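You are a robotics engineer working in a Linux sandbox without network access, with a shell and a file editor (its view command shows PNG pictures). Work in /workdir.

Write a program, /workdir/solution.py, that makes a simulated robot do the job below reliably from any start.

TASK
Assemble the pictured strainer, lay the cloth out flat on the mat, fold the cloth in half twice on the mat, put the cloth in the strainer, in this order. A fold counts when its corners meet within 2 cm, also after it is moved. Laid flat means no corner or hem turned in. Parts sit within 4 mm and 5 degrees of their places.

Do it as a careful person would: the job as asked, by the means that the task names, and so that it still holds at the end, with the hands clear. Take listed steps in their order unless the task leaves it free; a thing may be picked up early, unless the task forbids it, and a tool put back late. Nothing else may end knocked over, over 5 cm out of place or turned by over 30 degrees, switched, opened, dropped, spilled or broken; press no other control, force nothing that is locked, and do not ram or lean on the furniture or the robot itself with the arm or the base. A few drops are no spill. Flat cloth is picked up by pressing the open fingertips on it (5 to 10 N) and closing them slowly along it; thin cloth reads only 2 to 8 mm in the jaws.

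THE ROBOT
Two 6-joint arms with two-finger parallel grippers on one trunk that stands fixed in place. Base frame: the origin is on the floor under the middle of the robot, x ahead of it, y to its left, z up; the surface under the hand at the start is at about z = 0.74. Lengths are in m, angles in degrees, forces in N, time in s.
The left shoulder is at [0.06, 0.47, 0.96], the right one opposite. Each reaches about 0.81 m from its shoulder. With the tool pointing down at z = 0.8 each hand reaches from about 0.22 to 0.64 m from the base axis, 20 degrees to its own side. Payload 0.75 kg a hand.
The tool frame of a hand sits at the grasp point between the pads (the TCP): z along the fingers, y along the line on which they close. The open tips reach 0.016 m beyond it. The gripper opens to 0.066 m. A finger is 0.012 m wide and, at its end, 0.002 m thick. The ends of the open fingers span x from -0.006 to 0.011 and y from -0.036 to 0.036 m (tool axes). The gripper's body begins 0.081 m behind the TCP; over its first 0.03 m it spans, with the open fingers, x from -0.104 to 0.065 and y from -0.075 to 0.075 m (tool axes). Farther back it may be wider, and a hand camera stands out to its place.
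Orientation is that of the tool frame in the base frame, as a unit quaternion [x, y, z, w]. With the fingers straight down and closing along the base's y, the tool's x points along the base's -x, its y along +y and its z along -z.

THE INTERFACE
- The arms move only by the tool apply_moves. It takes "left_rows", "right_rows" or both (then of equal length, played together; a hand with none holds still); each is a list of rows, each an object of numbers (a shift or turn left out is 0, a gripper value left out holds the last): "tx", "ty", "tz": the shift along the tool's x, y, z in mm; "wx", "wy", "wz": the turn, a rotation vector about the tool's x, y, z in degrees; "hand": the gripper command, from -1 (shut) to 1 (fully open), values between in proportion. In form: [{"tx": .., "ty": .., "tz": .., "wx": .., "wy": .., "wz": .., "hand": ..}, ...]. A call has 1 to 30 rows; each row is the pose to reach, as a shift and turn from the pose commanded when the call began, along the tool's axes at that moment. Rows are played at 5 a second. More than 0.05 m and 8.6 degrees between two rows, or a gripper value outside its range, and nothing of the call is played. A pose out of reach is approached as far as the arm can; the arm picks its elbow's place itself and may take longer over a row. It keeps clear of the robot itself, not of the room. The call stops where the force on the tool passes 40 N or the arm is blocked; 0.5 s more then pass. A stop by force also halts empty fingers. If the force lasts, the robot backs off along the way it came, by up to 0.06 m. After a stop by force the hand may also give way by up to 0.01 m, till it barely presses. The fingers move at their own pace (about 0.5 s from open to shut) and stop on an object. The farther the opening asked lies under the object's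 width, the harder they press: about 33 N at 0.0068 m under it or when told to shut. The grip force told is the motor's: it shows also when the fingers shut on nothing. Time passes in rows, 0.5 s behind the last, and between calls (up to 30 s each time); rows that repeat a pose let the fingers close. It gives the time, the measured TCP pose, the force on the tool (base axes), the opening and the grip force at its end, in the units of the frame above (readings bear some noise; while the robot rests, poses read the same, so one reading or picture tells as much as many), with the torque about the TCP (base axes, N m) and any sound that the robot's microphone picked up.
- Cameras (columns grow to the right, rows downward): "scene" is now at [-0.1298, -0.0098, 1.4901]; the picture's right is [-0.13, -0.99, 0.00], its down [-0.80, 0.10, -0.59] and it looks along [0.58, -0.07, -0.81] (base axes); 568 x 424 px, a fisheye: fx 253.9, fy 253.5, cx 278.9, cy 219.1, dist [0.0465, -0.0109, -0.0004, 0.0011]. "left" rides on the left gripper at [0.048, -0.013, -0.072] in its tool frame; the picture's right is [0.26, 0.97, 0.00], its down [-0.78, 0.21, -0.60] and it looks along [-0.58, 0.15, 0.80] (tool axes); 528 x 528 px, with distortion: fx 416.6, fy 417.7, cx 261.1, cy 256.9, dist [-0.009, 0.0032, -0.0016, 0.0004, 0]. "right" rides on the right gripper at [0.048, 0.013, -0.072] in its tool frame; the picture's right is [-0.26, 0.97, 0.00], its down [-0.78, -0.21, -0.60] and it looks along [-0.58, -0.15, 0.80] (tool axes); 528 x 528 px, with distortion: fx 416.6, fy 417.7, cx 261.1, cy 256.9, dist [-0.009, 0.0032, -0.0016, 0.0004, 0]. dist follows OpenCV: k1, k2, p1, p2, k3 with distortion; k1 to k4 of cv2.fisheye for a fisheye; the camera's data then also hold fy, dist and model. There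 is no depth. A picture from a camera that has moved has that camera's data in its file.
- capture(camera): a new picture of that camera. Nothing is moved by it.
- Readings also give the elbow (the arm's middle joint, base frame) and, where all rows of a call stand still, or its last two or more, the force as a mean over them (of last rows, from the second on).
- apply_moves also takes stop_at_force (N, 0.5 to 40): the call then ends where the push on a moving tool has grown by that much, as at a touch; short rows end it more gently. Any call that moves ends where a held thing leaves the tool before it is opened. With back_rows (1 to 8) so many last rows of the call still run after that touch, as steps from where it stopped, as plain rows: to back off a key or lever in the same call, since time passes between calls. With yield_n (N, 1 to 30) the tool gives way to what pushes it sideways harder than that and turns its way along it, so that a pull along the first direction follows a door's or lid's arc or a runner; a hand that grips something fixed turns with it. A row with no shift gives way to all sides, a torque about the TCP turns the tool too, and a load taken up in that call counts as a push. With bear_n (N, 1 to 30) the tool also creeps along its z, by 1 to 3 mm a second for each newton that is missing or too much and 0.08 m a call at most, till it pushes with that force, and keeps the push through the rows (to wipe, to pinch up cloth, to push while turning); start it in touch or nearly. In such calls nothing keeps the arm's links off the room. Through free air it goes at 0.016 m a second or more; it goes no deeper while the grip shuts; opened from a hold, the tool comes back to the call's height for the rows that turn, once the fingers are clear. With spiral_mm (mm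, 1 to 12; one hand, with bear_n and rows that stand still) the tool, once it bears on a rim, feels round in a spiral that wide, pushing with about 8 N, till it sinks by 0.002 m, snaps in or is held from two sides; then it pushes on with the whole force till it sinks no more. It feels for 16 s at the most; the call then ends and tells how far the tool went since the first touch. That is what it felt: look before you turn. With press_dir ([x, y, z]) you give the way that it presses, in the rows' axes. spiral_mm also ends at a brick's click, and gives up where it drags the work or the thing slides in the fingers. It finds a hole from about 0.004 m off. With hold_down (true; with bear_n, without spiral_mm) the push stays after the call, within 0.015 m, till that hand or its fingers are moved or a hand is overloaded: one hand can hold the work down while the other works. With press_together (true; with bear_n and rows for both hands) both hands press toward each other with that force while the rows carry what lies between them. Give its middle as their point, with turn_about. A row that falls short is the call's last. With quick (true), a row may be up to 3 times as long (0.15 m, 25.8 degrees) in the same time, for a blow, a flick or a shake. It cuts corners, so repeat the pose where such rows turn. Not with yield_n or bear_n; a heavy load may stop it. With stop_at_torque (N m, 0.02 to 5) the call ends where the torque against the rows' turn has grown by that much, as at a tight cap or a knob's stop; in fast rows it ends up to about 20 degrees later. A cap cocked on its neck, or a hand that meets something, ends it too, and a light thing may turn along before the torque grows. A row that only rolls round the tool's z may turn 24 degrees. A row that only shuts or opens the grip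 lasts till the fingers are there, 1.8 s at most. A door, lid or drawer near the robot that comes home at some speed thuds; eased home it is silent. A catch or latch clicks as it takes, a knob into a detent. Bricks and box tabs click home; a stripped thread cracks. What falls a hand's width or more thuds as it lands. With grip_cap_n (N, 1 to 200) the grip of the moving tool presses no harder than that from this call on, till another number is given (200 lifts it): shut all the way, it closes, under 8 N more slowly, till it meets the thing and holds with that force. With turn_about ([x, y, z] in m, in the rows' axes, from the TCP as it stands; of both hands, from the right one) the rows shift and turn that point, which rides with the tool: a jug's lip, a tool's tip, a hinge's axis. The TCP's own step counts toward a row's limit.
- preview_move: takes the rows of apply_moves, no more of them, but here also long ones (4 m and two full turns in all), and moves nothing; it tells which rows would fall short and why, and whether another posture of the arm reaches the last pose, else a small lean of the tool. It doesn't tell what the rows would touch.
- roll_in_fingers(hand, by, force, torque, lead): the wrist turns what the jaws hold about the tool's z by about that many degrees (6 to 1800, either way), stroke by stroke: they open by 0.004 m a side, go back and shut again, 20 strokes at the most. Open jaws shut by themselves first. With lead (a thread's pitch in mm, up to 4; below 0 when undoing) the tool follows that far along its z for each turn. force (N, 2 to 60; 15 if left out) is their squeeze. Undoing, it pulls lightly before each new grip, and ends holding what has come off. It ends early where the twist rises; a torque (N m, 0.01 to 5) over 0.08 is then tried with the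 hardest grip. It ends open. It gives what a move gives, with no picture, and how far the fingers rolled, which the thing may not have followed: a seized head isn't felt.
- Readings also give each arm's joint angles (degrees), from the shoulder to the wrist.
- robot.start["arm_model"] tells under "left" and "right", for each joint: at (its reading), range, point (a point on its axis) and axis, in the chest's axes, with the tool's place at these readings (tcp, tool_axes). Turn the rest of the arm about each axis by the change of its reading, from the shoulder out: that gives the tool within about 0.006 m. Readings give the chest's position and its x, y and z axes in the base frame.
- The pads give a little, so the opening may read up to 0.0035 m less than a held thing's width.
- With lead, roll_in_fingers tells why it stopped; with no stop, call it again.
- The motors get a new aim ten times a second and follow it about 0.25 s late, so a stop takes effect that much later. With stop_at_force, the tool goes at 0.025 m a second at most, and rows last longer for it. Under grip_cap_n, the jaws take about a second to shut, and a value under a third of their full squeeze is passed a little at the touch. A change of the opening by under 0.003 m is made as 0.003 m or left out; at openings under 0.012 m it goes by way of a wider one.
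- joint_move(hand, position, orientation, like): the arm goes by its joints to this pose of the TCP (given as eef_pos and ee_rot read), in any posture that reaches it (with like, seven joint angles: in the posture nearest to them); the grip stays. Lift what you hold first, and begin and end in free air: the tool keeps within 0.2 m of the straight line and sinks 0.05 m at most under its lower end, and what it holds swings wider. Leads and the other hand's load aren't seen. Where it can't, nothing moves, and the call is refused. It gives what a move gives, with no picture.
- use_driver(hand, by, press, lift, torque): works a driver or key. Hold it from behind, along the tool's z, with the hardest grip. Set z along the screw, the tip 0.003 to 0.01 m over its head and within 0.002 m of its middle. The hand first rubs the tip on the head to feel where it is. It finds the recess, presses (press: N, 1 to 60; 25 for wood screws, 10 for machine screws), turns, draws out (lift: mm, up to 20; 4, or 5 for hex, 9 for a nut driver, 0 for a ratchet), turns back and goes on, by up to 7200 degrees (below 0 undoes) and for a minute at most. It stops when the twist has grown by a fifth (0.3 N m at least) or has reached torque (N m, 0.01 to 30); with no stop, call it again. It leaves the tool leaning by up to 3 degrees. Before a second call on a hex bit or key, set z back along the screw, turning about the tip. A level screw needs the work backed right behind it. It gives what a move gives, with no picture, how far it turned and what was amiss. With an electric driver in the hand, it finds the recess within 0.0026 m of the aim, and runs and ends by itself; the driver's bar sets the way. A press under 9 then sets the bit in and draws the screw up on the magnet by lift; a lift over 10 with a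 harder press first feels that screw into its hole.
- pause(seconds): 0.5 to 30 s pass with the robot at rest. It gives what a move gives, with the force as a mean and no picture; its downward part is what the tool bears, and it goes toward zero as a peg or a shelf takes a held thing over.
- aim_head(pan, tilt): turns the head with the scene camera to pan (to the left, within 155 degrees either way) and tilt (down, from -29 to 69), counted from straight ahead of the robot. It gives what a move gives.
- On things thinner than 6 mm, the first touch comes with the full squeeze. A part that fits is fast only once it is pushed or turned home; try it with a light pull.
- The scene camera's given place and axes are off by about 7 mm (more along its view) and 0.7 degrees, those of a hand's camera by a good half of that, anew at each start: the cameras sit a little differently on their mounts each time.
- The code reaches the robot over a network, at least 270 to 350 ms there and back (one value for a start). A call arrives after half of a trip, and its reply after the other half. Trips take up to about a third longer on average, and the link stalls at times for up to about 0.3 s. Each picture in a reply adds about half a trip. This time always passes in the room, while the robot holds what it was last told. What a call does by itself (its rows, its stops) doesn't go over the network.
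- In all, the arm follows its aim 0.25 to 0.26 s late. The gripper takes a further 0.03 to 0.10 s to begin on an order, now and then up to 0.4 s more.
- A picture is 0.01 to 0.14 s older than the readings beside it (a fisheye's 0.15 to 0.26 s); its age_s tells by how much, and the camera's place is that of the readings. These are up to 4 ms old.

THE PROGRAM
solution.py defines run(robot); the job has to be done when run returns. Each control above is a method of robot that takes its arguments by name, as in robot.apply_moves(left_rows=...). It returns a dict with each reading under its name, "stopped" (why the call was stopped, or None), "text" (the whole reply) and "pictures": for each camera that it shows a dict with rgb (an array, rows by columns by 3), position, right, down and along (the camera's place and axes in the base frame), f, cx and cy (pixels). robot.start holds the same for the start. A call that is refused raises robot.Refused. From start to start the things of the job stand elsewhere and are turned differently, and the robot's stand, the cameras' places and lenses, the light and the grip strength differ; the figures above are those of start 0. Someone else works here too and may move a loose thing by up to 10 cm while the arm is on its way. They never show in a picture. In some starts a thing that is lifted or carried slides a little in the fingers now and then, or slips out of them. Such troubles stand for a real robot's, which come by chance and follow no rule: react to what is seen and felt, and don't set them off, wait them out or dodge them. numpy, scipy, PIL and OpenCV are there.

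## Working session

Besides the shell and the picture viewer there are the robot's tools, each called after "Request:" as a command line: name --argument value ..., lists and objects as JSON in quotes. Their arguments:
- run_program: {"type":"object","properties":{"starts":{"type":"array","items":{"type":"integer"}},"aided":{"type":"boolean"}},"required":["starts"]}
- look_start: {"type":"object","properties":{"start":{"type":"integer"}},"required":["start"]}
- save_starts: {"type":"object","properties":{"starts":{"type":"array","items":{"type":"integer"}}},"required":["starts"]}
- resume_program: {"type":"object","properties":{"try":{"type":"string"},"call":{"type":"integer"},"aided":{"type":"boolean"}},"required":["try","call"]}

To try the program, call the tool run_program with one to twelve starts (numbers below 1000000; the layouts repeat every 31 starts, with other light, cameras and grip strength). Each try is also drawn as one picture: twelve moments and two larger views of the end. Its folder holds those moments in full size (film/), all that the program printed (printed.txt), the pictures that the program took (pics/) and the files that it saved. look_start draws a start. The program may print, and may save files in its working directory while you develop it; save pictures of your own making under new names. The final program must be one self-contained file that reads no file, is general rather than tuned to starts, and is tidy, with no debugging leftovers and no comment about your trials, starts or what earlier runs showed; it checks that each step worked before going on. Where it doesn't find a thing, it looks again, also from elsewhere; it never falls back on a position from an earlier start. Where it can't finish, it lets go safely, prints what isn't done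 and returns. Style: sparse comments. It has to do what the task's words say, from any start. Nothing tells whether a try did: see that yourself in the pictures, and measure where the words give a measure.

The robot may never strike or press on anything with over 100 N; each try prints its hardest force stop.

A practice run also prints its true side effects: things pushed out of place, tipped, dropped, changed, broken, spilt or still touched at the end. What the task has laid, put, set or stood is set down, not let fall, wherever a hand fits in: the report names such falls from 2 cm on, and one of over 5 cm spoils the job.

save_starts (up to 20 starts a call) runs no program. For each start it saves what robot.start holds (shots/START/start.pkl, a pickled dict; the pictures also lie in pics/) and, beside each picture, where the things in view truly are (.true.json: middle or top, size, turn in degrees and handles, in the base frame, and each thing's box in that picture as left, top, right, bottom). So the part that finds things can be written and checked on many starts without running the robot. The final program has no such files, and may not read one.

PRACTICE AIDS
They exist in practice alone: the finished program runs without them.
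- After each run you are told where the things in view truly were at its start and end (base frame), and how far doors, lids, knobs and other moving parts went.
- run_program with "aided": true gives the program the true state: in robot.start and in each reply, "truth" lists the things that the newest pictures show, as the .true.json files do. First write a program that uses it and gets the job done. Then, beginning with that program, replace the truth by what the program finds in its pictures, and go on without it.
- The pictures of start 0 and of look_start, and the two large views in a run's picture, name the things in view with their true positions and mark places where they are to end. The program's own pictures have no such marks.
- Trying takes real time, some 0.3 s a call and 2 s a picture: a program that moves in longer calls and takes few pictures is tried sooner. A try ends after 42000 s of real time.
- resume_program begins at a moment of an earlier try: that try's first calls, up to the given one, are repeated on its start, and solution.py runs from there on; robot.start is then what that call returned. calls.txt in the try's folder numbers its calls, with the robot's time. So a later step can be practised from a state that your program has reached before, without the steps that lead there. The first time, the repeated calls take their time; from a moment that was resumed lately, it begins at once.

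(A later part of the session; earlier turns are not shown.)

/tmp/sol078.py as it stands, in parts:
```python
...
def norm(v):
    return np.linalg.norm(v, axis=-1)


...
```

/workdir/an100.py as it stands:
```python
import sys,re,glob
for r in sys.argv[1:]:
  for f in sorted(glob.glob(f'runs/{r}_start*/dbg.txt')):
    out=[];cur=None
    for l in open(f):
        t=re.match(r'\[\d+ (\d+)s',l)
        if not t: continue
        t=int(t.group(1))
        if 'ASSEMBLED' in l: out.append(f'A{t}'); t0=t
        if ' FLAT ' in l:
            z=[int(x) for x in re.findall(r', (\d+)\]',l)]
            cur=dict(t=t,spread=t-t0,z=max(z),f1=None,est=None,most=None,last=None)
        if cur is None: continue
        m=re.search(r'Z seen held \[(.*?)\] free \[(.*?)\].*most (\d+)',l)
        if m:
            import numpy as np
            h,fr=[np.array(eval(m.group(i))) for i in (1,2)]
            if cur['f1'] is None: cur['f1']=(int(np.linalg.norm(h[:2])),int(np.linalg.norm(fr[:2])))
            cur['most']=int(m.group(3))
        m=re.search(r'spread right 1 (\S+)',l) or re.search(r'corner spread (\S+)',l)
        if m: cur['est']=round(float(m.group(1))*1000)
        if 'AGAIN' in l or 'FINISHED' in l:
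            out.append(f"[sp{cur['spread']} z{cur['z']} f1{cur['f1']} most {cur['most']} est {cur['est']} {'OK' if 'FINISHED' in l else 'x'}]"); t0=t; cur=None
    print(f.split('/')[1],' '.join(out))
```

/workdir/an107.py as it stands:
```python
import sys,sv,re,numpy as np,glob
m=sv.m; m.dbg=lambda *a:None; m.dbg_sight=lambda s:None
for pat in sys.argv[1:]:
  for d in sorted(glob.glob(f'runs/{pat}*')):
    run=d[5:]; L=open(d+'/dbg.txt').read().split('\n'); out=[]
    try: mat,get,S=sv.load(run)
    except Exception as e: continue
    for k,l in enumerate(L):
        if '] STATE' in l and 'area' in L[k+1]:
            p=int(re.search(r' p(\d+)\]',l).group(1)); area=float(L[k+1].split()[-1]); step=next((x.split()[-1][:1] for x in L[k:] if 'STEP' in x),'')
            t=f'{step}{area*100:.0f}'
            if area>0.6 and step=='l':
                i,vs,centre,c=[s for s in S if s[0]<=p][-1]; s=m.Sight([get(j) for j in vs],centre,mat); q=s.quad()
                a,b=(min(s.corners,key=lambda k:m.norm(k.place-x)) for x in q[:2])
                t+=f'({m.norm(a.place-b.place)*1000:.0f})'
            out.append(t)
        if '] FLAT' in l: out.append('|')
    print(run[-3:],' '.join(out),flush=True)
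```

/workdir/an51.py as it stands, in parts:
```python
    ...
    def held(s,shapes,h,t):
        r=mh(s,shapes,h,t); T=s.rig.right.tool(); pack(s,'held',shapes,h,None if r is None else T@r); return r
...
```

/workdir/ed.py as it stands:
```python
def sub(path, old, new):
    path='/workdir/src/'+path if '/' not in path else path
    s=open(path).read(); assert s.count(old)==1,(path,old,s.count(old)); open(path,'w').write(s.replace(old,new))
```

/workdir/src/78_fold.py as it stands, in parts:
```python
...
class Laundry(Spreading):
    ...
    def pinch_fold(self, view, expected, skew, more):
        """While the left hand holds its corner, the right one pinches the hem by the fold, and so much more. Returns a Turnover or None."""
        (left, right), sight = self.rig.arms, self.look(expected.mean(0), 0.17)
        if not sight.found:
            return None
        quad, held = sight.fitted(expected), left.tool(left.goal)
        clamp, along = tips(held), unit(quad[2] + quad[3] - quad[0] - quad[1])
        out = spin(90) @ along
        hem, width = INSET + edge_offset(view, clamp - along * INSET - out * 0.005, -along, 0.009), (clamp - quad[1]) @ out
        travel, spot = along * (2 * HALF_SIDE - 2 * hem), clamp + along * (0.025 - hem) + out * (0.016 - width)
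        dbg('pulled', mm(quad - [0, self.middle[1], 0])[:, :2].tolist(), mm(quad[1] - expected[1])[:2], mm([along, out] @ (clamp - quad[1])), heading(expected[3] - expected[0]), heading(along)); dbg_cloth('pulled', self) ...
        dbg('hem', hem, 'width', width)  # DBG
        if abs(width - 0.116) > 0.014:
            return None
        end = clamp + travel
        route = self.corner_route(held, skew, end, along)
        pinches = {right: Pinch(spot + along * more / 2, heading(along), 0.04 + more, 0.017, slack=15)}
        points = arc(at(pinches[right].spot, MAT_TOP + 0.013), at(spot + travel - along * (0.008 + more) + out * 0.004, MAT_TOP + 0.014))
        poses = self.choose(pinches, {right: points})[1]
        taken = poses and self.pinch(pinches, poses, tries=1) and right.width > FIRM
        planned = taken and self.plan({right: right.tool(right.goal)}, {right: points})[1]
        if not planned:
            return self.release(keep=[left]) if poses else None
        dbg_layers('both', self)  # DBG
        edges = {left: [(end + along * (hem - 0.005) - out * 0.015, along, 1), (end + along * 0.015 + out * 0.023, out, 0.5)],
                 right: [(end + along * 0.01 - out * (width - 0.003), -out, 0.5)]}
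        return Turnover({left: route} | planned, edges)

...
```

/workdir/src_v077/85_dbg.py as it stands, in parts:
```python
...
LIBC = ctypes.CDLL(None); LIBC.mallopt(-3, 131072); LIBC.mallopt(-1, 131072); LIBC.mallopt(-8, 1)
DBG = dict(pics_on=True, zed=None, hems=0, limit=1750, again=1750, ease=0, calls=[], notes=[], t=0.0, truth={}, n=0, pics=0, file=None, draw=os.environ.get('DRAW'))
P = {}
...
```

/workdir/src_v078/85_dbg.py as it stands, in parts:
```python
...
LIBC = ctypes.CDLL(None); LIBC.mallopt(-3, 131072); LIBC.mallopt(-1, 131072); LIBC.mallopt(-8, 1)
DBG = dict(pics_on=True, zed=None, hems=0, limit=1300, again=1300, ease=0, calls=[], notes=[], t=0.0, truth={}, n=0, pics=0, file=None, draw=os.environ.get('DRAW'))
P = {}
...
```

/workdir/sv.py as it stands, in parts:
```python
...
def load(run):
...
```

```bash
cd /workdir && for v in src_v070 src_v073 src_v077; do grep -h "edges = \|right: \[(end\|travel, spot\|shifts = \|out, slack" $v/78_fold.py | cut -c1-200; echo; done; cat > an119.py <<'E'
import pickle,numpy as np,itertools
R=[r for r in pickle.load(open('/tmp/r118.pkl','rb')) if max(np.linalg.norm(r['pre'][0][:2]),np.linalg.norm(r['pre'][1][:2]))<13]
print(len(R))
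F={'h':[r['h'] for r in R],'skew':[r['to'][1] for r in R],'e':[r['e'] for r in R],'hem':[r['hem'] for r in R],'w':[r['width'] for r in R],'a0':[r['aim'][0] for r in R],'a1':[r['aim'][1] for r in R],'a2':[r['aim'][2] for r in R],
 'da':[r['aim'][1]+r['aim'][2] for r in R],'sh':[(r['aim'][1]-r['aim'][2])/2 for r in R],'slack':[r['slack'] for r in R],'my':[r['my']*100 for r in R]}
new=np.array([r['run']>='078' for r in R]); mid=np.array([r['run']>='077' for r in R])
hf=np.array([r['hf'] for r in R]); held=np.array([r['held'] for r in R])
for name,y in (('along',hf[:,0]),('out',hf[:,1]),('held along',held[:,0]),('held out',held[:,1])):
    print(name,'means',y[~mid].mean().round(1),y[mid&~new].mean().round(1),y[new].mean().round(1))
    res=[]
    for n in (0,1,2,3):
        for ks in itertools.combinations(F,n):
            X=np.c_[np.ones(len(y)),~new,~mid,*[np.array(F[k])-np.mean(F[k]) for k in ks]].astype(float)
            H=X@np.linalg.pinv(X); r=(y-H@y)/(1-np.diag(H)); res.append((n,round(np.sqrt((r**2).mean()),2),ks,(np.linalg.pinv(X)@y).round(2)))
        for x in sorted([x for x in res if x[0]==n],key=lambda x:x[1])[:2]: print('  ',*x[1:])
print({k:round(np.mean(v),1) for k,v in F.items()})
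E
python3 an119.py
```

```text
        travel, spot = along * (2 * HALF_SIDE - 2 * hem), clamp + along * (0.025 - hem) + out * (0.016 - width)
        edges = {left: [(end + along * hem - out * 0.015, along, 1), (end + along * 0.015 + out * 0.02, out, 0.5)],
                 right: [(end + along * 0.01 - out * (width + 0.001), -out, 0.5)]}

        travel, spot = along * (2 * HALF_SIDE - 2 * hem), clamp + along * (0.025 - hem) + out * (0.016 - width)
        edges = {left: [(end + along * hem - out * 0.015, along, 1), (end + along * 0.015 + out * 0.02, out, 0.5)],
                 right: [(end + along * 0.01 - out * (width + 0.001), -out, 0.5)]}

        travel, spot = along * (2 * HALF_SIDE - 2 * hem), clamp + along * (0.025 - hem) + out * (0.016 - width)
        edges = {left: [(end + along * (hem - 0.003) - out * 0.015, along, 1), (end + along * 0.015 + out * 0.02, out, 0.5)],
                 right: [(end + along * 0.01 - out * (width + 0.001), -out, 0.5)]}

34
along means -5.9 -1.2 -1.6
   5.12 () [-1.55  0.4  -4.71]
   4.83 ('slack',) [-2.76  1.42 -3.92  0.89]
   4.98 ('my',) [-1.19 -0.44 -4.11 -0.33]
   4.53 ('hem', 'slack') [-3.6   1.78 -2.81 -0.74  1.  ]
   4.8 ('slack', 'my') [-2.34  0.71 -3.62  0.77 -0.23]
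   4.48 ('hem', 'slack', 'my') [-3.17  0.99 -2.42 -0.78  0.87 -0.25]
   4.53 ('h', 'hem', 'slack') [-3.18  0.99 -2.38  0.15 -0.79  0.88]
out means 5.5 6.5 4.8
   5.46 () [ 4.78  1.71 -0.96]
   5.07 ('e',) [ 5.35  0.48 -0.15  0.66]
   5.12 ('my',) [ 4.27  2.86 -1.79  0.46]
   4.94 ('e', 'hem') [ 4.85  0.39  0.99  0.82 -0.68]
   4.98 ('e', 'my') [ 4.86  1.58 -0.92  0.51  0.33]
   4.96 ('e', 'hem', 'my') [ 4.56  1.28  0.16  0.68 -0.55  0.26]
   4.98 ('h', 'e', 'hem') [ 4.58  1.21  0.22 -0.14  0.69 -0.56]
held along means -3.8 -4.9 -4.6
   3.51 () [-4.64 -0.25  1.12]
   3.38 ('h',) [-4.31 -0.99  1.64  0.17]
   3.4 ('skew',) [-4.37 -0.91  1.62 -0.14]
   3.34 ('h', 'a2') [-5.45  0.36  1.77  0.23  0.29]
   3.36 ('skew', 'a2') [-5.54  0.47  1.77 -0.2   0.3 ]
   3.33 ('h', 'a2', 'my') [-5.36  0.21  1.83  0.56  0.29  0.53]
   3.35 ('h', 'w', 'my') [-4.15 -1.3   1.79  0.72 -0.36  0.78]
held out means 5.7 6.0 7.1
   5.13 () [ 7.11 -1.11 -0.29]
   4.8 ('a0',) [4.98 1.13 0.42 0.69]
   4.93 ('skew',) [ 6.66 -0.03 -1.12  0.23]
   4.75 ('skew', 'a0') [ 4.93  1.68 -0.36  0.19  0.59]
   4.83 ('h', 'a0') [ 4.96  1.59 -0.29 -0.19  0.58]
   4.66 ('skew', 'e', 'a0') [ 4.64  2.47 -1.04  0.25 -0.35  0.55]
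   4.75 ('skew', 'a0', 'sh') [ 6.25  0.22 -0.68  0.25  0.56  0.45]
{'h': np.float64(-21.1), 'skew': np.float64(22.9), 'e': np.float64(1.3), 'hem': np.float64(29.7), 'w': np.float64(116.6), 'a0': np.float64(3.6), 'a1': np.float64(-7.3), 'a2': np.float64(6.8), 'da': np.float64(-0.4), 'sh': np.float64(-7.1), 'slack': np.float64(10.2), 'my': np.float64(0.3)}
```

```bash
cd /workdir && cat > an120.py <<'E'
import pickle,numpy as np,itertools
R=[r for r in pickle.load(open('/tmp/r118.pkl','rb')) if max(np.linalg.norm(r['pre'][0][:2]),np.linalg.norm(r['pre'][1][:2]))<13]
def most(held,free,hf):
    c=np.array([hf+held/2,hf-held/2,free/2,-free/2]); return np.linalg.norm(c[:,None]-c[None],axis=2).max()
D=[]
for r in R:
    t=np.radians(r['h']); Q=np.array([[np.cos(t),np.sin(t),0],[-np.sin(t),np.cos(t),0],[0,0,1]])
    held,free,hf=[Q@np.array(v) for v in r['pat'][:3]]
    if r['run']<'078': hf=hf+[1,-2.5,0]
    if r['run']<'077': hf=hf+[3,0,0]
    D.append((held,free,hf))
print(np.mean(D,0).round(1),np.std(D,0).round(1))
for da in (-2,0,2,4):
    print(da,[ (do,round(np.mean([1/(1+np.exp(-(most(h,f,x+[da,do,0])-20)/1.5)) for h,f,x in D]),3).item()) for do in (2,0,-2,-4,-6)])
E
python3 an120.py
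```

```text
[[-4.3  6.1 -4.9]
 [ 1.1 -0.2  1.9]
 [-1.3  3.7  4.3]] [[3.3 4.8 3.9]
 [2.1 1.8 1.4]
 [4.7 5.  2.4]]
-2 [(2, 0.2), (0, 0.172), (-2, 0.153), (-4, 0.145), (-6, 0.149)]
0 [(2, 0.173), (0, 0.147), (-2, 0.132), (-4, 0.128), (-6, 0.137)]
2 [(2, 0.155), (0, 0.131), (-2, 0.12), (-4, 0.121), (-6, 0.134)]
4 [(2, 0.146), (0, 0.124), (-2, 0.116), (-4, 0.122), (-6, 0.142)]
```

```bash
cd /workdir && python3 - <<'E'
from ed import sub
sub('78_fold.py',"(hem - 0.005) - out * 0.015, along, 1), (end + along * 0.015 + out * 0.023","(hem - 0.007) - out * 0.015, along, 1), (end + along * 0.015 + out * 0.025")
sub('78_fold.py',"out * (width - 0.003)","out * (width - 0.005)")
sub('85_dbg.py',"limit=1300, again=1300","limit=1750, again=1750")
E
python3 build.py src/90_main.py && cat dd.sh && time sh dd.sh one two stow 2>&1 | tail -30 | cut -c1-200
```

```text
python3 build.py src/90_main.py && (timeout 570 python3 dry8.py -0.05 0 "$@" > /tmp/d1.txt 2>&1 & DBGLOG=/tmp/dbg2.txt timeout 570 python3 dry8.py 0.05 0.1 "$@" > /tmp/d2.txt 2>&1; wait; cat /tmp/d1.txt /tmp/d2.txt | cut -c1-170)
0.0 two_back False rows 112 cpu 0.8 {'jump': 0.22, 'gap': 0.015}
0.0 stow True rows 268 cpu 1.1 {'jump': 0.233, 'gap': 0.023}
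0.0 stow_l True rows 241 cpu 1.0 {'jump': 0.236, 'gap': 0.023}
0.0 stow_r True rows 241 cpu 1.0 {'jump': 0.212, 'gap': 0.023}
0.0 stow_f True rows 243 cpu 1.0 {'jump': 0.233, 'gap': 0.023}
0.0 stow_n True rows 241 cpu 1.0 {'jump': 0.22, 'gap': 0.016}
0.05 one True rows 95 cpu 2.0 {'jump': 0.204, 'gap': 0.018}
0.05 two True rows 184 cpu 1.2 {'jump': 0.207, 'gap': 0.011}
0.05 two_l True rows 188 cpu 1.3 {'jump': 0.2, 'gap': 0.011}
0.05 two_r True rows 191 cpu 1.3 {'jump': 0.199, 'gap': 0.011}
0.05 two_f True rows 227 cpu 1.4 {'jump': 0.226, 'gap': 0.045}
0.05 two_n True rows 198 cpu 1.1 {'jump': 0.189, 'gap': 0.008}
0.05 two_back False rows 108 cpu 0.7 {'jump': 0.204, 'gap': 0.013}
0.05 stow True rows 275 cpu 1.0 {'jump': 0.221, 'gap': 0.023}
0.05 stow_l True rows 240 cpu 0.9 {'jump': 0.222, 'gap': 0.023}
0.05 stow_r True rows 246 cpu 0.9 {'jump': 0.22, 'gap': 0.023}
0.05 stow_f True rows 242 cpu 0.9 {'jump': 0.221, 'gap': 0.023}
0.05 stow_n True rows 242 cpu 0.9 {'jump': 0.222, 'gap': 0.023}
0.1 one True rows 95 cpu 2.1 {'jump': 0.22, 'gap': 0.019}
0.1 two True rows 189 cpu 1.4 {'jump': 0.225, 'gap': 0.036}
0.1 two_l True rows 191 cpu 1.4 {'jump': 0.23, 'gap': 0.018}
0.1 two_r True rows 195 cpu 1.3 {'jump': 0.221, 'gap': 0.024}
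0.1 two_f True rows 192 cpu 1.7 {'jump': 0.226, 'gap': 0.017}
0.1 two_n True rows 200 cpu 1.2 {'jump': 0.191, 'gap': 0.04}
0.1 two_back False rows 109 cpu 0.9 {'jump': 0.225, 'gap': 0.021}
0.1 stow True rows 280 cpu 1.2 {'jump': 0.186, 'gap': 0.023}
0.1 stow_l True rows 243 cpu 1.2 {'jump': 0.186, 'gap': 0.023}
0.1 stow_r True rows 244 cpu 1.1 {'jump': 0.187, 'gap': 0.023}
0.1 stow_f True rows 245 cpu 1.1 {'jump': 0.194, 'gap': 0.023}
0.1 stow_n True rows 244 cpu 1.1 {'jump': 0.189, 'gap': 0.023}
real	0m32.269s
user	1m0.611s
sys	0m0.794s
```

Request:
run_program --starts '[16,17,18,19,20,316,322,323,341,342,343,346]' --aided true

```text
start 16: the program ran to its end; ended at 1591 s after 819 calls; force stops 0; side effects: none; picture: runs/079_start16/film.png
truly, at the start (base frame, m): bearer rail middle [0.549, -0.282, 0.757], turned -93.0 degrees; bearer rail middle [0.603, -0.27, 0.757], turned -90.0 degrees; bearer rail middle [0.655, -0.314, 0.757], turned 86.0 degrees; strainer middle [0.375, 0.363, 0.758], turned -89.0 degrees; cloth middle [0.615, 0.392, 0.759], its own corners [[0.679, 0.478, 0.741], [0.653, 0.378, 0.741], [0.576, 0.283, 0.741], [0.623, 0.456, 0.748]], 25% lying open; mat top [0.453, 0.05, 0.744], turned 90.0 degrees; strain sieve top [0.375, 0.363, 0.751], turned -89.0 degrees; stoneware dish middle [0.398, -0.275, 0.765], turned -90.0 degrees
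truly, at the end (base frame, m): bearer rail middle [0.323, -0.276, 0.791], turned -90.0 degrees; bearer rail middle [0.399, -0.274, 0.791], turned -90.0 degrees; bearer rail middle [0.473, -0.274, 0.791], turned 90.0 degrees; strainer middle [0.398, -0.276, 0.809], turned -90.0 degrees; cloth middle [0.396, -0.282, 0.81], its own corners [[0.319, -0.336, 0.809], [0.319, -0.324, 0.804], [0.319, -0.328, 0.803], [0.324, -0.328, 0.818]], 25% lying open; mat top [0.453, 0.05, 0.744], turned 90.0 degrees; strain sieve top [0.398, -0.276, 0.802], turned -90.0 degrees; stoneware dish middle [0.398, -0.275, 0.765], turned -90.0 degrees

start 17: the program ran to its end; ended at 1092 s after 578 calls; force stops 0; side effects: none; picture: runs/079_start17/film.png
truly, at the start (base frame, m): bearer rail middle [0.713, -0.404, 0.757], turned 99.0 degrees; bearer rail middle [0.551, -0.4, 0.757], turned -93.0 degrees; bearer rail middle [0.599, -0.394, 0.757], turned -87.0 degrees; strainer middle [0.384, 0.27, 0.758], turned -171.0 degrees; cloth middle [0.609, 0.231, 0.76], its own corners [[0.68, 0.31, 0.741], [0.656, 0.216, 0.741], [0.577, 0.13, 0.747], [0.629, 0.291, 0.754]], 25% lying open; mat top [0.453, -0.05, 0.744], turned 90.0 degrees; strain sieve top [0.384, 0.27, 0.751], turned -171.0 degrees; stoneware dish middle [0.398, -0.375, 0.765], turned -90.0 degrees
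truly, at the end (base frame, m): bearer rail middle [0.473, -0.375, 0.791], turned 90.0 degrees; bearer rail middle [0.323, -0.375, 0.791], turned -90.0 degrees; bearer rail middle [0.398, -0.375, 0.791], turned -90.0 degrees; strainer middle [0.399, -0.375, 0.809], turned 90.0 degrees; cloth middle [0.398, -0.38, 0.806], its own corners [[0.335, -0.439, 0.809], [0.324, -0.444, 0.81], [0.327, -0.448, 0.803], [0.334, -0.437, 0.811]], 27% lying open; mat top [0.453, -0.05, 0.744], turned 90.0 degrees; strain sieve top [0.399, -0.375, 0.802], turned -90.0 degrees; stoneware dish middle [0.398, -0.375, 0.765], turned -90.0 degrees

start 18: the program ran to its end; ended at 1794 s after 913 calls; force stops 0; side effects: none; picture: runs/079_start18/film.png
truly, at the start (base frame, m): bearer rail middle [0.559, -0.224, 0.757], turned -87.0 degrees; bearer rail middle [0.603, -0.22, 0.757], turned -90.0 degrees; bearer rail middle [0.66, -0.133, 0.757], turned 86.0 degrees; strainer middle [0.379, 0.404, 0.758], turned -89.0 degrees; cloth middle [0.593, 0.332, 0.759], its own corners [[0.666, 0.404, 0.741], [0.632, 0.3, 0.741], [0.543, 0.287, 0.76], [0.584, 0.415, 0.757]], 24% lying open; mat top [0.453, 0.1, 0.744], turned 90.0 degrees; strain sieve top [0.379, 0.404, 0.751], turned -89.0 degrees; stoneware dish middle [0.398, -0.225, 0.765], turned -90.0 degrees; leaflet middle [0.816, 0.189, 0.873], turned -91.0 degrees
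truly, at the end (base frame, m): bearer rail middle [0.323, -0.224, 0.791], turned -90.0 degrees; bearer rail middle [0.399, -0.224, 0.791], turned -90.0 degrees; bearer rail middle [0.473, -0.224, 0.791], turned 90.0 degrees; strainer middle [0.4, -0.223, 0.812], turned -90.0 degrees; cloth middle [0.504, 0.129, 0.752], its own corners [[0.593, 0.147, 0.745], [0.578, 0.164, 0.747], [0.583, 0.134, 0.745], [0.589, 0.15, 0.749]], 25% lying open; mat top [0.453, 0.1, 0.744], turned 90.0 degrees; strain sieve top [0.4, -0.223, 0.805], turned -90.0 degrees; stoneware dish middle [0.398, -0.225, 0.765], turned -90.0 degrees; leaflet middle [0.816, 0.189, 0.873], turned -91.0 degrees

start 19: the program ran to its end; ended at 1058 s after 569 calls; force stops 0; side effects: none; picture: runs/079_start19/film.png
truly, at the start (base frame, m): bearer rail middle [0.559, -0.216, 0.757], turned -90.0 degrees; bearer rail middle [0.597, -0.211, 0.757], turned -88.0 degrees; bearer rail middle [0.647, -0.214, 0.757], turned -90.0 degrees; strainer middle [0.392, 0.397, 0.758], turned -91.0 degrees; cloth middle [0.594, 0.382, 0.756], its own corners [[0.682, 0.459, 0.741], [0.649, 0.359, 0.741], [0.526, 0.333, 0.741], [0.607, 0.458, 0.765]], 31% lying open; mat top [0.453, 0.1, 0.744], turned 90.0 degrees; strain sieve top [0.392, 0.397, 0.751], turned -91.0 degrees
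truly, at the end (base frame, m): bearer rail middle [0.323, -0.224, 0.791], turned -90.0 degrees; bearer rail middle [0.398, -0.224, 0.791], turned -90.0 degrees; bearer rail middle [0.472, -0.226, 0.791], turned -90.0 degrees; strainer middle [0.398, -0.225, 0.809], turned -90.0 degrees; cloth middle [0.39, -0.227, 0.809], its own corners [[0.317, -0.277, 0.808], [0.314, -0.278, 0.805], [0.314, -0.277, 0.803], [0.32, -0.266, 0.803]], 25% lying open; mat top [0.453, 0.1, 0.744], turned 90.0 degrees; strain sieve top [0.398, -0.225, 0.802], turned -90.0 degrees; stoneware dish middle [0.398, -0.225, 0.765], turned -90.0 degrees

start 20: the program ran to its end; ended at 1056 s after 579 calls; force stops 0; side effects: none; picture: runs/079_start20/film.png
truly, at the start (base frame, m): bearer rail middle [0.558, -0.37, 0.757], turned -90.0 degrees; bearer rail middle [0.603, -0.402, 0.757], turned -87.0 degrees; bearer rail middle [0.707, -0.436, 0.757], turned -82.0 degrees; strainer middle [0.369, 0.244, 0.758], turned -2.0 degrees; cloth middle [0.59, 0.253, 0.755], its own corners [[0.652, 0.345, 0.741], [0.651, 0.247, 0.741], [0.563, 0.189, 0.741], [0.479, 0.257, 0.761]], 34% lying open; mat top [0.453, -0.05, 0.744], turned 90.0 degrees; strain sieve top [0.369, 0.244, 0.751], turned -2.0 degrees; stoneware dish middle [0.398, -0.375, 0.765], turned -90.0 degrees
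truly, at the end (base frame, m): bearer rail middle [0.324, -0.376, 0.791], turned -90.0 degrees; bearer rail middle [0.399, -0.375, 0.791], turned -90.0 degrees; bearer rail middle [0.474, -0.376, 0.791], turned -90.0 degrees; strainer middle [0.4, -0.375, 0.809], turned -90.0 degrees; cloth middle [0.396, -0.372, 0.809], its own corners [[0.333, -0.442, 0.803], [0.33, -0.435, 0.81], [0.328, -0.43, 0.81], [0.328, -0.429, 0.811]], 25% lying open; mat top [0.453, -0.05, 0.744], turned 90.0 degrees; strain sieve top [0.4, -0.375, 0.802], turned -90.0 degrees; stoneware dish middle [0.398, -0.375, 0.765], turned -90.0 degrees

start 316: the program ran to its end; ended at 959 s after 494 calls; force stops 0; side effects: none; picture: runs/079_start316/film.png
truly, at the start (base frame, m): bearer rail middle [0.552, -0.373, 0.757], turned -87.0 degrees; bearer rail middle [0.603, -0.385, 0.757], turned -89.0 degrees; bearer rail middle [0.682, -0.332, 0.757], turned -92.0 degrees; strainer middle [0.375, 0.322, 0.758], turned 84.0 degrees; cloth middle [0.613, 0.262, 0.758], its own corners [[0.685, 0.328, 0.741], [0.648, 0.24, 0.741], [0.573, 0.196, 0.749], [0.603, 0.34, 0.757]], 23% lying open; mat top [0.453, -0.05, 0.744], turned 90.0 degrees; strain sieve top [0.375, 0.322, 0.751], turned 84.0 degrees; stoneware dish middle [0.398, -0.375, 0.765], turned -90.0 degrees
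truly, at the end (base frame, m): bearer rail middle [0.324, -0.376, 0.791], turned -90.0 degrees; bearer rail middle [0.399, -0.376, 0.791], turned -90.0 degrees; bearer rail middle [0.474, -0.376, 0.791], turned -90.0 degrees; strainer middle [0.4, -0.377, 0.809], turned 90.0 degrees; cloth middle [0.396, -0.37, 0.806], its own corners [[0.336, -0.431, 0.812], [0.338, -0.44, 0.807], [0.328, -0.435, 0.806], [0.332, -0.439, 0.805]], 26% lying open; mat top [0.453, -0.05, 0.744], turned 90.0 degrees; strain sieve top [0.4, -0.377, 0.802], turned -90.0 degrees; stoneware dish middle [0.398, -0.375, 0.765], turned -90.0 degrees

start 322: the program ran to its end; ended at 1009 s after 528 calls; force stops 0; side effects: none; picture: runs/079_start322/film.png
truly, at the start (base frame, m): bearer rail middle [0.56, -0.265, 0.757], turned -93.0 degrees; bearer rail middle [0.609, -0.264, 0.757], turned -89.0 degrees; bearer rail middle [0.651, -0.279, 0.757], turned -91.0 degrees; strainer middle [0.383, 0.339, 0.758], turned -87.0 degrees; cloth middle [0.575, 0.386, 0.759], its own corners [[0.629, 0.476, 0.741], [0.616, 0.379, 0.741], [0.563, 0.301, 0.741], [0.611, 0.422, 0.762]], 26% lying open; mat top [0.453, 0.05, 0.744], turned 90.0 degrees; strain sieve top [0.383, 0.339, 0.751], turned -87.0 degrees
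truly, at the end (base frame, m): bearer rail middle [0.322, -0.275, 0.791], turned -90.0 degrees; bearer rail middle [0.397, -0.275, 0.791], turned -90.0 degrees; bearer rail middle [0.472, -0.275, 0.791], turned -90.0 degrees; strainer middle [0.396, -0.276, 0.809], turned -90.0 degrees; cloth middle [0.393, -0.276, 0.806], its own corners [[0.327, -0.338, 0.814], [0.329, -0.34, 0.809], [0.32, -0.334, 0.806], [0.322, -0.337, 0.806]], 26% lying open; mat top [0.453, 0.05, 0.744], turned 90.0 degrees; strain sieve top [0.396, -0.276, 0.802], turned -90.0 degrees; stoneware dish middle [0.398, -0.275, 0.765], turned -90.0 degrees

start 323: the program ran to its end; ended at 1527 s after 787 calls; force stops 0; side effects: none; picture: runs/079_start323/film.png
truly, at the start (base frame, m): bearer rail middle [0.658, -0.268, 0.757], turned -90.0 degrees; bearer rail middle [0.562, -0.332, 0.757], turned -94.0 degrees; bearer rail middle [0.731, -0.298, 0.757], turned -85.0 degrees; strainer middle [0.388, 0.343, 0.758], turned -87.0 degrees; cloth middle [0.601, 0.319, 0.76], its own corners [[0.666, 0.402, 0.741], [0.634, 0.314, 0.741], [0.578, 0.258, 0.741], [0.609, 0.376, 0.766]], 25% lying open; mat top [0.453, 0.05, 0.744], turned 90.0 degrees; strain sieve top [0.388, 0.343, 0.751], turned -87.0 degrees; leaflet middle [0.794, 0.128, 0.873], turned -95.0 degrees
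truly, at the end (base frame, m): bearer rail middle [0.473, -0.274, 0.791], turned -90.0 degrees; bearer rail middle [0.324, -0.274, 0.791], turned -90.0 degrees; bearer rail middle [0.399, -0.275, 0.791], turned -90.0 degrees; strainer middle [0.399, -0.274, 0.809], turned -90.0 degrees; cloth middle [0.39, -0.278, 0.807], its own corners [[0.32, -0.335, 0.815], [0.32, -0.338, 0.804], [0.316, -0.334, 0.81], [0.323, -0.34, 0.811]], 26% lying open; mat top [0.453, 0.05, 0.744], turned 90.0 degrees; strain sieve top [0.399, -0.274, 0.802], turned -90.0 degrees; stoneware dish middle [0.398, -0.275, 0.765], turned -90.0 degrees

start 341: the program ran to its end; ended at 1257 s after 669 calls; force stops 0; side effects: none; picture: runs/079_start341/film.png
truly, at the start (base frame, m): bearer rail middle [0.568, -0.399, 0.757], turned -91.0 degrees; bearer rail middle [0.756, -0.447, 0.757], turned -93.0 degrees; bearer rail middle [0.659, -0.173, 0.757], turned -86.0 degrees; strainer middle [0.387, 0.274, 0.758], turned -86.0 degrees; cloth middle [0.605, 0.208, 0.757], its own corners [[0.647, 0.301, 0.741], [0.632, 0.202, 0.741], [0.604, 0.084, 0.748], [0.618, 0.283, 0.747]], 27% lying open; mat top [0.453, -0.05, 0.744], turned 90.0 degrees; strain sieve top [0.387, 0.274, 0.751], turned -86.0 degrees
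truly, at the end (base frame, m): bearer rail middle [0.324, -0.376, 0.791], turned -90.0 degrees; bearer rail middle [0.474, -0.374, 0.791], turned -90.0 degrees; bearer rail middle [0.399, -0.375, 0.791], turned -90.0 degrees; strainer middle [0.399, -0.375, 0.809], turned -90.0 degrees; cloth middle [0.394, -0.376, 0.81], its own corners [[0.319, -0.432, 0.806], [0.328, -0.427, 0.805], [0.324, -0.426, 0.803], [0.327, -0.43, 0.819]], 24% lying open; mat top [0.453, -0.05, 0.744], turned 90.0 degrees; strain sieve top [0.399, -0.375, 0.802], turned -90.0 degrees; stoneware dish middle [0.398, -0.375, 0.765], turned -90.0 degrees

start 342: the program ran to its end; ended at 1825 s after 889 calls; force stops 0; side effects: none; picture: runs/079_start342/film.png
truly, at the start (base frame, m): bearer rail middle [0.558, -0.252, 0.757], turned -96.0 degrees; bearer rail middle [0.716, -0.315, 0.757], turned -87.0 degrees; bearer rail middle [0.633, -0.25, 0.757], turned -81.0 degrees; strainer middle [0.381, 0.395, 0.758], turned -84.0 degrees; cloth middle [0.584, 0.402, 0.755], its own corners [[0.677, 0.468, 0.742], [0.644, 0.372, 0.741], [0.53, 0.336, 0.741], [0.572, 0.469, 0.774]], 31% lying open; mat top [0.453, 0.1, 0.744], turned 90.0 degrees; strain sieve top [0.381, 0.395, 0.751], turned -84.0 degrees; stoneware dish middle [0.398, -0.225, 0.765], turned -90.0 degrees
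truly, at the end (base frame, m): bearer rail middle [0.324, -0.225, 0.791], turned -90.0 degrees; bearer rail middle [0.474, -0.224, 0.791], turned -90.0 degrees; bearer rail middle [0.399, -0.224, 0.791], turned -90.0 degrees; strainer middle [0.4, -0.224, 0.809], turned -90.0 degrees; cloth middle [0.503, 0.133, 0.75], its own corners [[0.594, 0.129, 0.761], [0.573, 0.136, 0.745], [0.591, 0.135, 0.752], [0.59, 0.148, 0.758]], 26% lying open; mat top [0.453, 0.1, 0.744], turned 90.0 degrees; strain sieve top [0.4, -0.224, 0.802], turned -90.0 degrees; stoneware dish middle [0.398, -0.225, 0.765], turned -90.0 degrees; leaflet middle [0.819, 0.089, 0.873], turned -89.0 degrees

start 343: the program ran to its end; ended at 1778 s after 904 calls; force stops 0; side effects: none; picture: runs/079_start343/film.png
truly, at the start (base frame, m): bearer rail middle [0.565, -0.299, 0.757], turned -91.0 degrees; bearer rail middle [0.603, -0.27, 0.757], turned -90.0 degrees; bearer rail middle [0.685, -0.237, 0.757], turned -92.0 degrees; strainer middle [0.386, 0.444, 0.758], turned -179.0 degrees; cloth middle [0.571, 0.336, 0.757], its own corners [[0.643, 0.421, 0.741], [0.642, 0.331, 0.744], [0.532, 0.228, 0.742], [0.58, 0.382, 0.762]], 27% lying open; mat top [0.453, 0.05, 0.744], turned 90.0 degrees; strain sieve top [0.386, 0.444, 0.751], turned -179.0 degrees; stoneware dish middle [0.398, -0.275, 0.765], turned -90.0 degrees; leaflet middle [0.794, 0.161, 0.873], turned -94.0 degrees
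truly, at the end (base frame, m): bearer rail middle [0.323, -0.274, 0.791], turned -90.0 degrees; bearer rail middle [0.397, -0.276, 0.791], turned -90.0 degrees; bearer rail middle [0.472, -0.276, 0.791], turned -90.0 degrees; strainer middle [0.398, -0.275, 0.809], turned 90.0 degrees; cloth middle [0.419, 0.345, 0.758], its own corners [[0.452, 0.306, 0.76], [0.438, 0.261, 0.753], [0.39, 0.283, 0.741], [0.399, 0.32, 0.764]], 20% lying open; mat top [0.453, 0.05, 0.744], turned 90.0 degrees; strain sieve top [0.398, -0.275, 0.802], turned -90.0 degrees; stoneware dish middle [0.398, -0.275, 0.765], turned -90.0 degrees

start 346: the program ran to its end; ended at 1772 s after 823 calls; force stops 0; side effects: none; picture: runs/079_start346/film.png
truly, at the start (base frame, m): bearer rail middle [0.554, -0.361, 0.757], turned -89.0 degrees; bearer rail middle [0.635, -0.387, 0.757], turned -93.0 degrees; bearer rail middle [0.71, -0.41, 0.757], turned 96.0 degrees; strainer middle [0.372, 0.295, 0.758], turned -94.0 degrees; cloth middle [0.617, 0.239, 0.763], its own corners [[0.661, 0.328, 0.741], [0.643, 0.229, 0.741], [0.601, 0.123, 0.746], [0.646, 0.312, 0.765]], 22% lying open; mat top [0.453, -0.05, 0.744], turned 90.0 degrees; strain sieve top [0.372, 0.295, 0.751], turned -94.0 degrees
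truly, at the end (base frame, m): bearer rail middle [0.322, -0.374, 0.791], turned -90.0 degrees; bearer rail middle [0.397, -0.375, 0.791], turned -90.0 degrees; bearer rail middle [0.472, -0.375, 0.791], turned 90.0 degrees; strainer middle [0.397, -0.376, 0.809], turned -90.0 degrees; cloth middle [0.437, -0.049, 0.746], its own corners [[0.57, -0.189, 0.753], [0.575, 0.084, 0.745], [0.303, 0.091, 0.752], [0.31, -0.175, 0.745]], 98% lying open; mat top [0.453, -0.05, 0.744], turned 90.0 degrees; strain sieve top [0.397, -0.376, 0.802], turned -90.0 degrees
```

```bash
cd /workdir && python3 an100.py 079; python3 an107.py 079; python3 an111.py 079; python3 an104.py 079
```

```text
079_start16 A375 [sp349 z13 f1(2, 5) most 21 est None x] [sp247 z13 f1(1, 3) most 15 est 8 OK]
079_start17 A357 [sp363 z10 f1(1, 5) most 15 est 14 OK]
079_start18 A318 [sp310 z5 f1(5, 5) most 33 est None x]
079_start19 A305 [sp339 z17 f1(2, 10) most 13 est 7 OK]
079_start20 A449 [sp233 z10 f1(3, 7) most 16 est 13 OK]
079_start316 A311 [sp269 z12 f1(5, 7) most 11 est 12 OK]
079_start322 A390 [sp248 z12 f1(5, 3) most 11 est 12 OK]
079_start323 A530 [sp616 z5 f1(5, 2) most 11 est 15 OK]
079_start341 A328 [sp236 z9 f1(3, 11) most 277 est None x] [sp237 z6 f1(4, 12) most 16 est 5 OK]
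079_start342 A327 [sp286 z15 f1(9, 13) most 23 est 19 x]
079_start343 A370 [sp785 z12 f1(6, 4) most 31 est None x]
079_start346 A304
t16 o26 l60 l101(273) s105 | o28 l100(265) s105 |
t17 o26 l54 l103(275) s106 |
t18 o24 l87(277) l94(273) s104 | o19 o18 o24 l85(279) l93(279) s105 |
t19 o32 l89(273) s104 |
t20 o37 l93(274) s106 |
316 o24 l89(276) s105 |
322 o26 l84(271) s105 |
323 o26 o41 l79(276) l82(269) l83(265) l94(271) s106 |
341 o29 l89(275) s103 | o51 l102(269) s103 |
342 o33 l90(275) s106 | o28 o24 o40 l98(275) l94(265) s105 l96(263) s103 |
343 o28 l64(302) o19 o23 o40 l86(272) s101 | o14 o26 o23 21
346 o23 o27 l62(170) l80(208) l94(259) l87(241) l98(261) l93(259) l96(273) l89(258) o95 l98(273) l92(268) s104 s104
079_18#2 8 p 121 124 op 0.97 758 0476 [278 279 272 272 ] 0 0058 [4,4,4,3] | lift [5,17,1] [18,18,-8] f1 [-1,17,5] [16,18,7] T [17, 30]  
079_342#2 9 p 135 138 op 0.98 758 0586 [279 276 275 276 ] 0 0124 [6,7,1,3] | lift [15,-6,-2] [22,-3,-3] f1 [4,-6,11] [14,-13,8]  [11, 20]  
079_342#1 2 p 68 71 op 0.99 759 0666 [276 283 279 274 ] 0 0044 [2,2,3,4] | lift [13,-9,-3] [56,2,11] f1 [4,-9,2] [-13,-1,15] T [10, 10] 23 x
079_19#1 2 p 68 71 op 1.0 761 0684 [274 278 280 279 ] 0 0068 [0,1,3,2] | lift [16,0,1] [26,3,6] f1 [-2,0,4] [-10,2,16] T [4, 10] 13 OK
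079_16#1 3 p 83 86 op 0.99 757 0713 [276 279 279 277 ] 0 0061 [1,1,4,1] | lift [9,1,-3] [27,7,6] f1 [2,0,2] [-2,5,15]  [3, 16] 21 x
079_16#2 5 p 111 114 op 0.97 758 0644 [273 279 279 278 ] 0 0056 [4,1,1,1] | lift [31,6,-1] [14,4,2] f1 [0,1,15] [-3,2,14] T [15, 13] 15 OK
079_17#1 3 p 83 86 op 1.0 755 0621 [275 278 276 277 ] 0 0062 [0,1,3,2] | lift [4,2,2] [16,-2,4] f1 [1,0,4] [-4,-3,12]  [5, 12] 15 OK
079_20#1 2 p 81 84 op 0.99 754 0671 [273 278 280 278 ] 0 0058 [1,0,2,3] | lift [9,-1,3] [11,5,4] f1 [-3,-1,13] [-7,3,11]  [13, 12] 16 OK
079_316#1 2 p 62 65 op 1.0 756 0721 [273 282 279 278 ] 0 0052 [1,1,0,2] | lift [18,-8,-2] [15,-2,5] f1 [3,-5,9] [-4,-6,10]  [9, 11] 11 OK
079_341#1 2 p 61 66 op 0.99 753 0555 [274 273 279 279 ] 0 0055 [2,1,1,1] | lift [20,-6,2] [33,-1,-3] f1 [0,-3,10] [11,1,5]   277 x
079_341#2 4 p 75 78 op 0.98 751 0475 [277 273 275 276 ] 0 0044 [2,1,3,1] | lift [19,2,3] [3,8,-2] f1 [-2,4,11] [7,10,3] T [11, 9] 16 OK
079_322#1 2 p 69 72 op 0.98 756 0686 [273 274 282 280 ] 0 0069 [1,1,1,3] | lift [15,-4,3] [2,-1,0] f1 [-4,-3,10] [3,1,3]  [11, 3] 11 OK
079_323#1 6 p 92 95 op 1.0 752 0674 [277 279 278 278 ] 0 0062 [2,3,1,3] | lift [10,-5,1] [8,-2,0] f1 [2,-5,-1] [1,-2,8]  [5, 7] 11 OK
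079_343#1 6 p 88 91 op 0.98 757 042 [270 269 281 277 ] 0 0045 [4,3,1,1] | lift [8,12,-3] [13,8,-6] f1 [1,6,6] [2,4,0]  [9, 7] 31 x
079_18#1 3 p 62 65 op 1.0 751 0553 [279 274 275 276 ] 0 0054 [2,2,1,1] | lift [2,4,-4] [1,2,-3] f1 [3,4,3] [4,4,1]  [5, 6] 33 x
079_start16 [ 10.5 -16.5  17.5] over [-14   8] rel [-1 13] pat: held [-12   7] free [-4  2] h-f [-1 13] 22 | end 
079_start16 [  6.5 -11.5  13. ] over [-13   1] rel [1 7] pat: held [-5 13] free [0 0] h-f [1 7] 15 | end ('[-5, -8, -9]', '[0, 4, 1]', '[2, -6, 10]', '15')
079_start17 [ 5.5 -8.5  9.5] over [-17  -4] rel [-11   0] pat: held [-6  3] free [ 2 -2] h-f [-11   0] 15 | end ('[1, -2, -2]', '[-3, 4, 7]', '[9, 8, 4]', '15')
079_start18 [  9.5 -14.5  11.5] over [-10  -1] rel [3 0] pat: held [-3  6] free [-4  4] h-f [3 0] 8 | end 
079_start18 [12.  -6.5 17.5] over [-2  1] rel [9 4] pat: held [4 1] free [-21  23] h-f [9 4] 31 | end 
079_start19 [  7. -10.  16.] over [-15  -1] rel [0 2] pat: held [-4  8] free [0 2] h-f [0 2] 13 | end ('[-3, -1, -3]', '[-6, -11, 0]', '[-1, -6, 3]', '13')
079_start20 [  6.  -10.    8.5] over [-2 -9] rel [ 2 -4] pat: held [-9  4] free [-1 -6] h-f [ 2 -4] 19 | end ('[0, -1, -1]', '[-3, 7, 7]', '[-4, 9, 4]', '16')
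079_start316 [ 11.  -11.   17.5] over [-14  -4] rel [-5  0] pat: held [-7 15] free [ 1 -2] h-f [-5  0] 17 | end ('[2, -9, -5]', '[-4, 4, 1]', '[7, 2, 4]', '11')
079_start322 [  9. -16.  16.] over [-23   5] rel [-10  10] pat: held [-15   7] free [-2  1] h-f [-10  10] 23 | end ('[2, -2, -5]', '[-2, 3, 0]', '[7, -3, 5]', '11')
079_start323 [ 11. -18.  16.] over [-17   0] rel [-7  5] pat: held [-14  10] free [ 2 -1] h-f [-7  5] 19 | end ('[3, -5, -4]', '[-4, 4, 6]', '[4, -1, 6]', '11')
079_start341 [ 4.  -4.5  9.5] over [-11 -11] rel [1 2] pat: held [ 3 20] free [-6  5] h-f [1 2] 26 | end ('[-8, -2, -13]', '[4, -1, 2]', '[-3, -5, 8]', '16')
079_start342 [  9.  -10.5  17.5] over [-9 -5] rel [-4 -4] pat: held [18  3] free [4 1] h-f [-4 -4] 30 | end ('[-2, -1, -4]', '[-4, 3, 5]', '[-7, 19, 3]', '23')
079_start342 [ 4.5 -6.5  5. ] over [-5  3] rel [6 9] pat: held [-16  13] free [15 12] h-f [6 9] 28 | end 
079_start343 [ 7.5 -6.   7. ] over [-15  -2] rel [-7  6] pat: held [-9  1] free [-4  3] h-f [-7  6] 15 | end 
[-13.5  -1.   -0.5   3.   -6.5   7.   -0.5   1.5  -0.5   3. ] [-11.9  -1.4  -1.6   3.6  -5.4   7.9  -1.3   3.   -1.6   3.6] [5.7 4.9 5.7 4.9 8.7 5.5 7.4 6.8 5.7 4.9]
```

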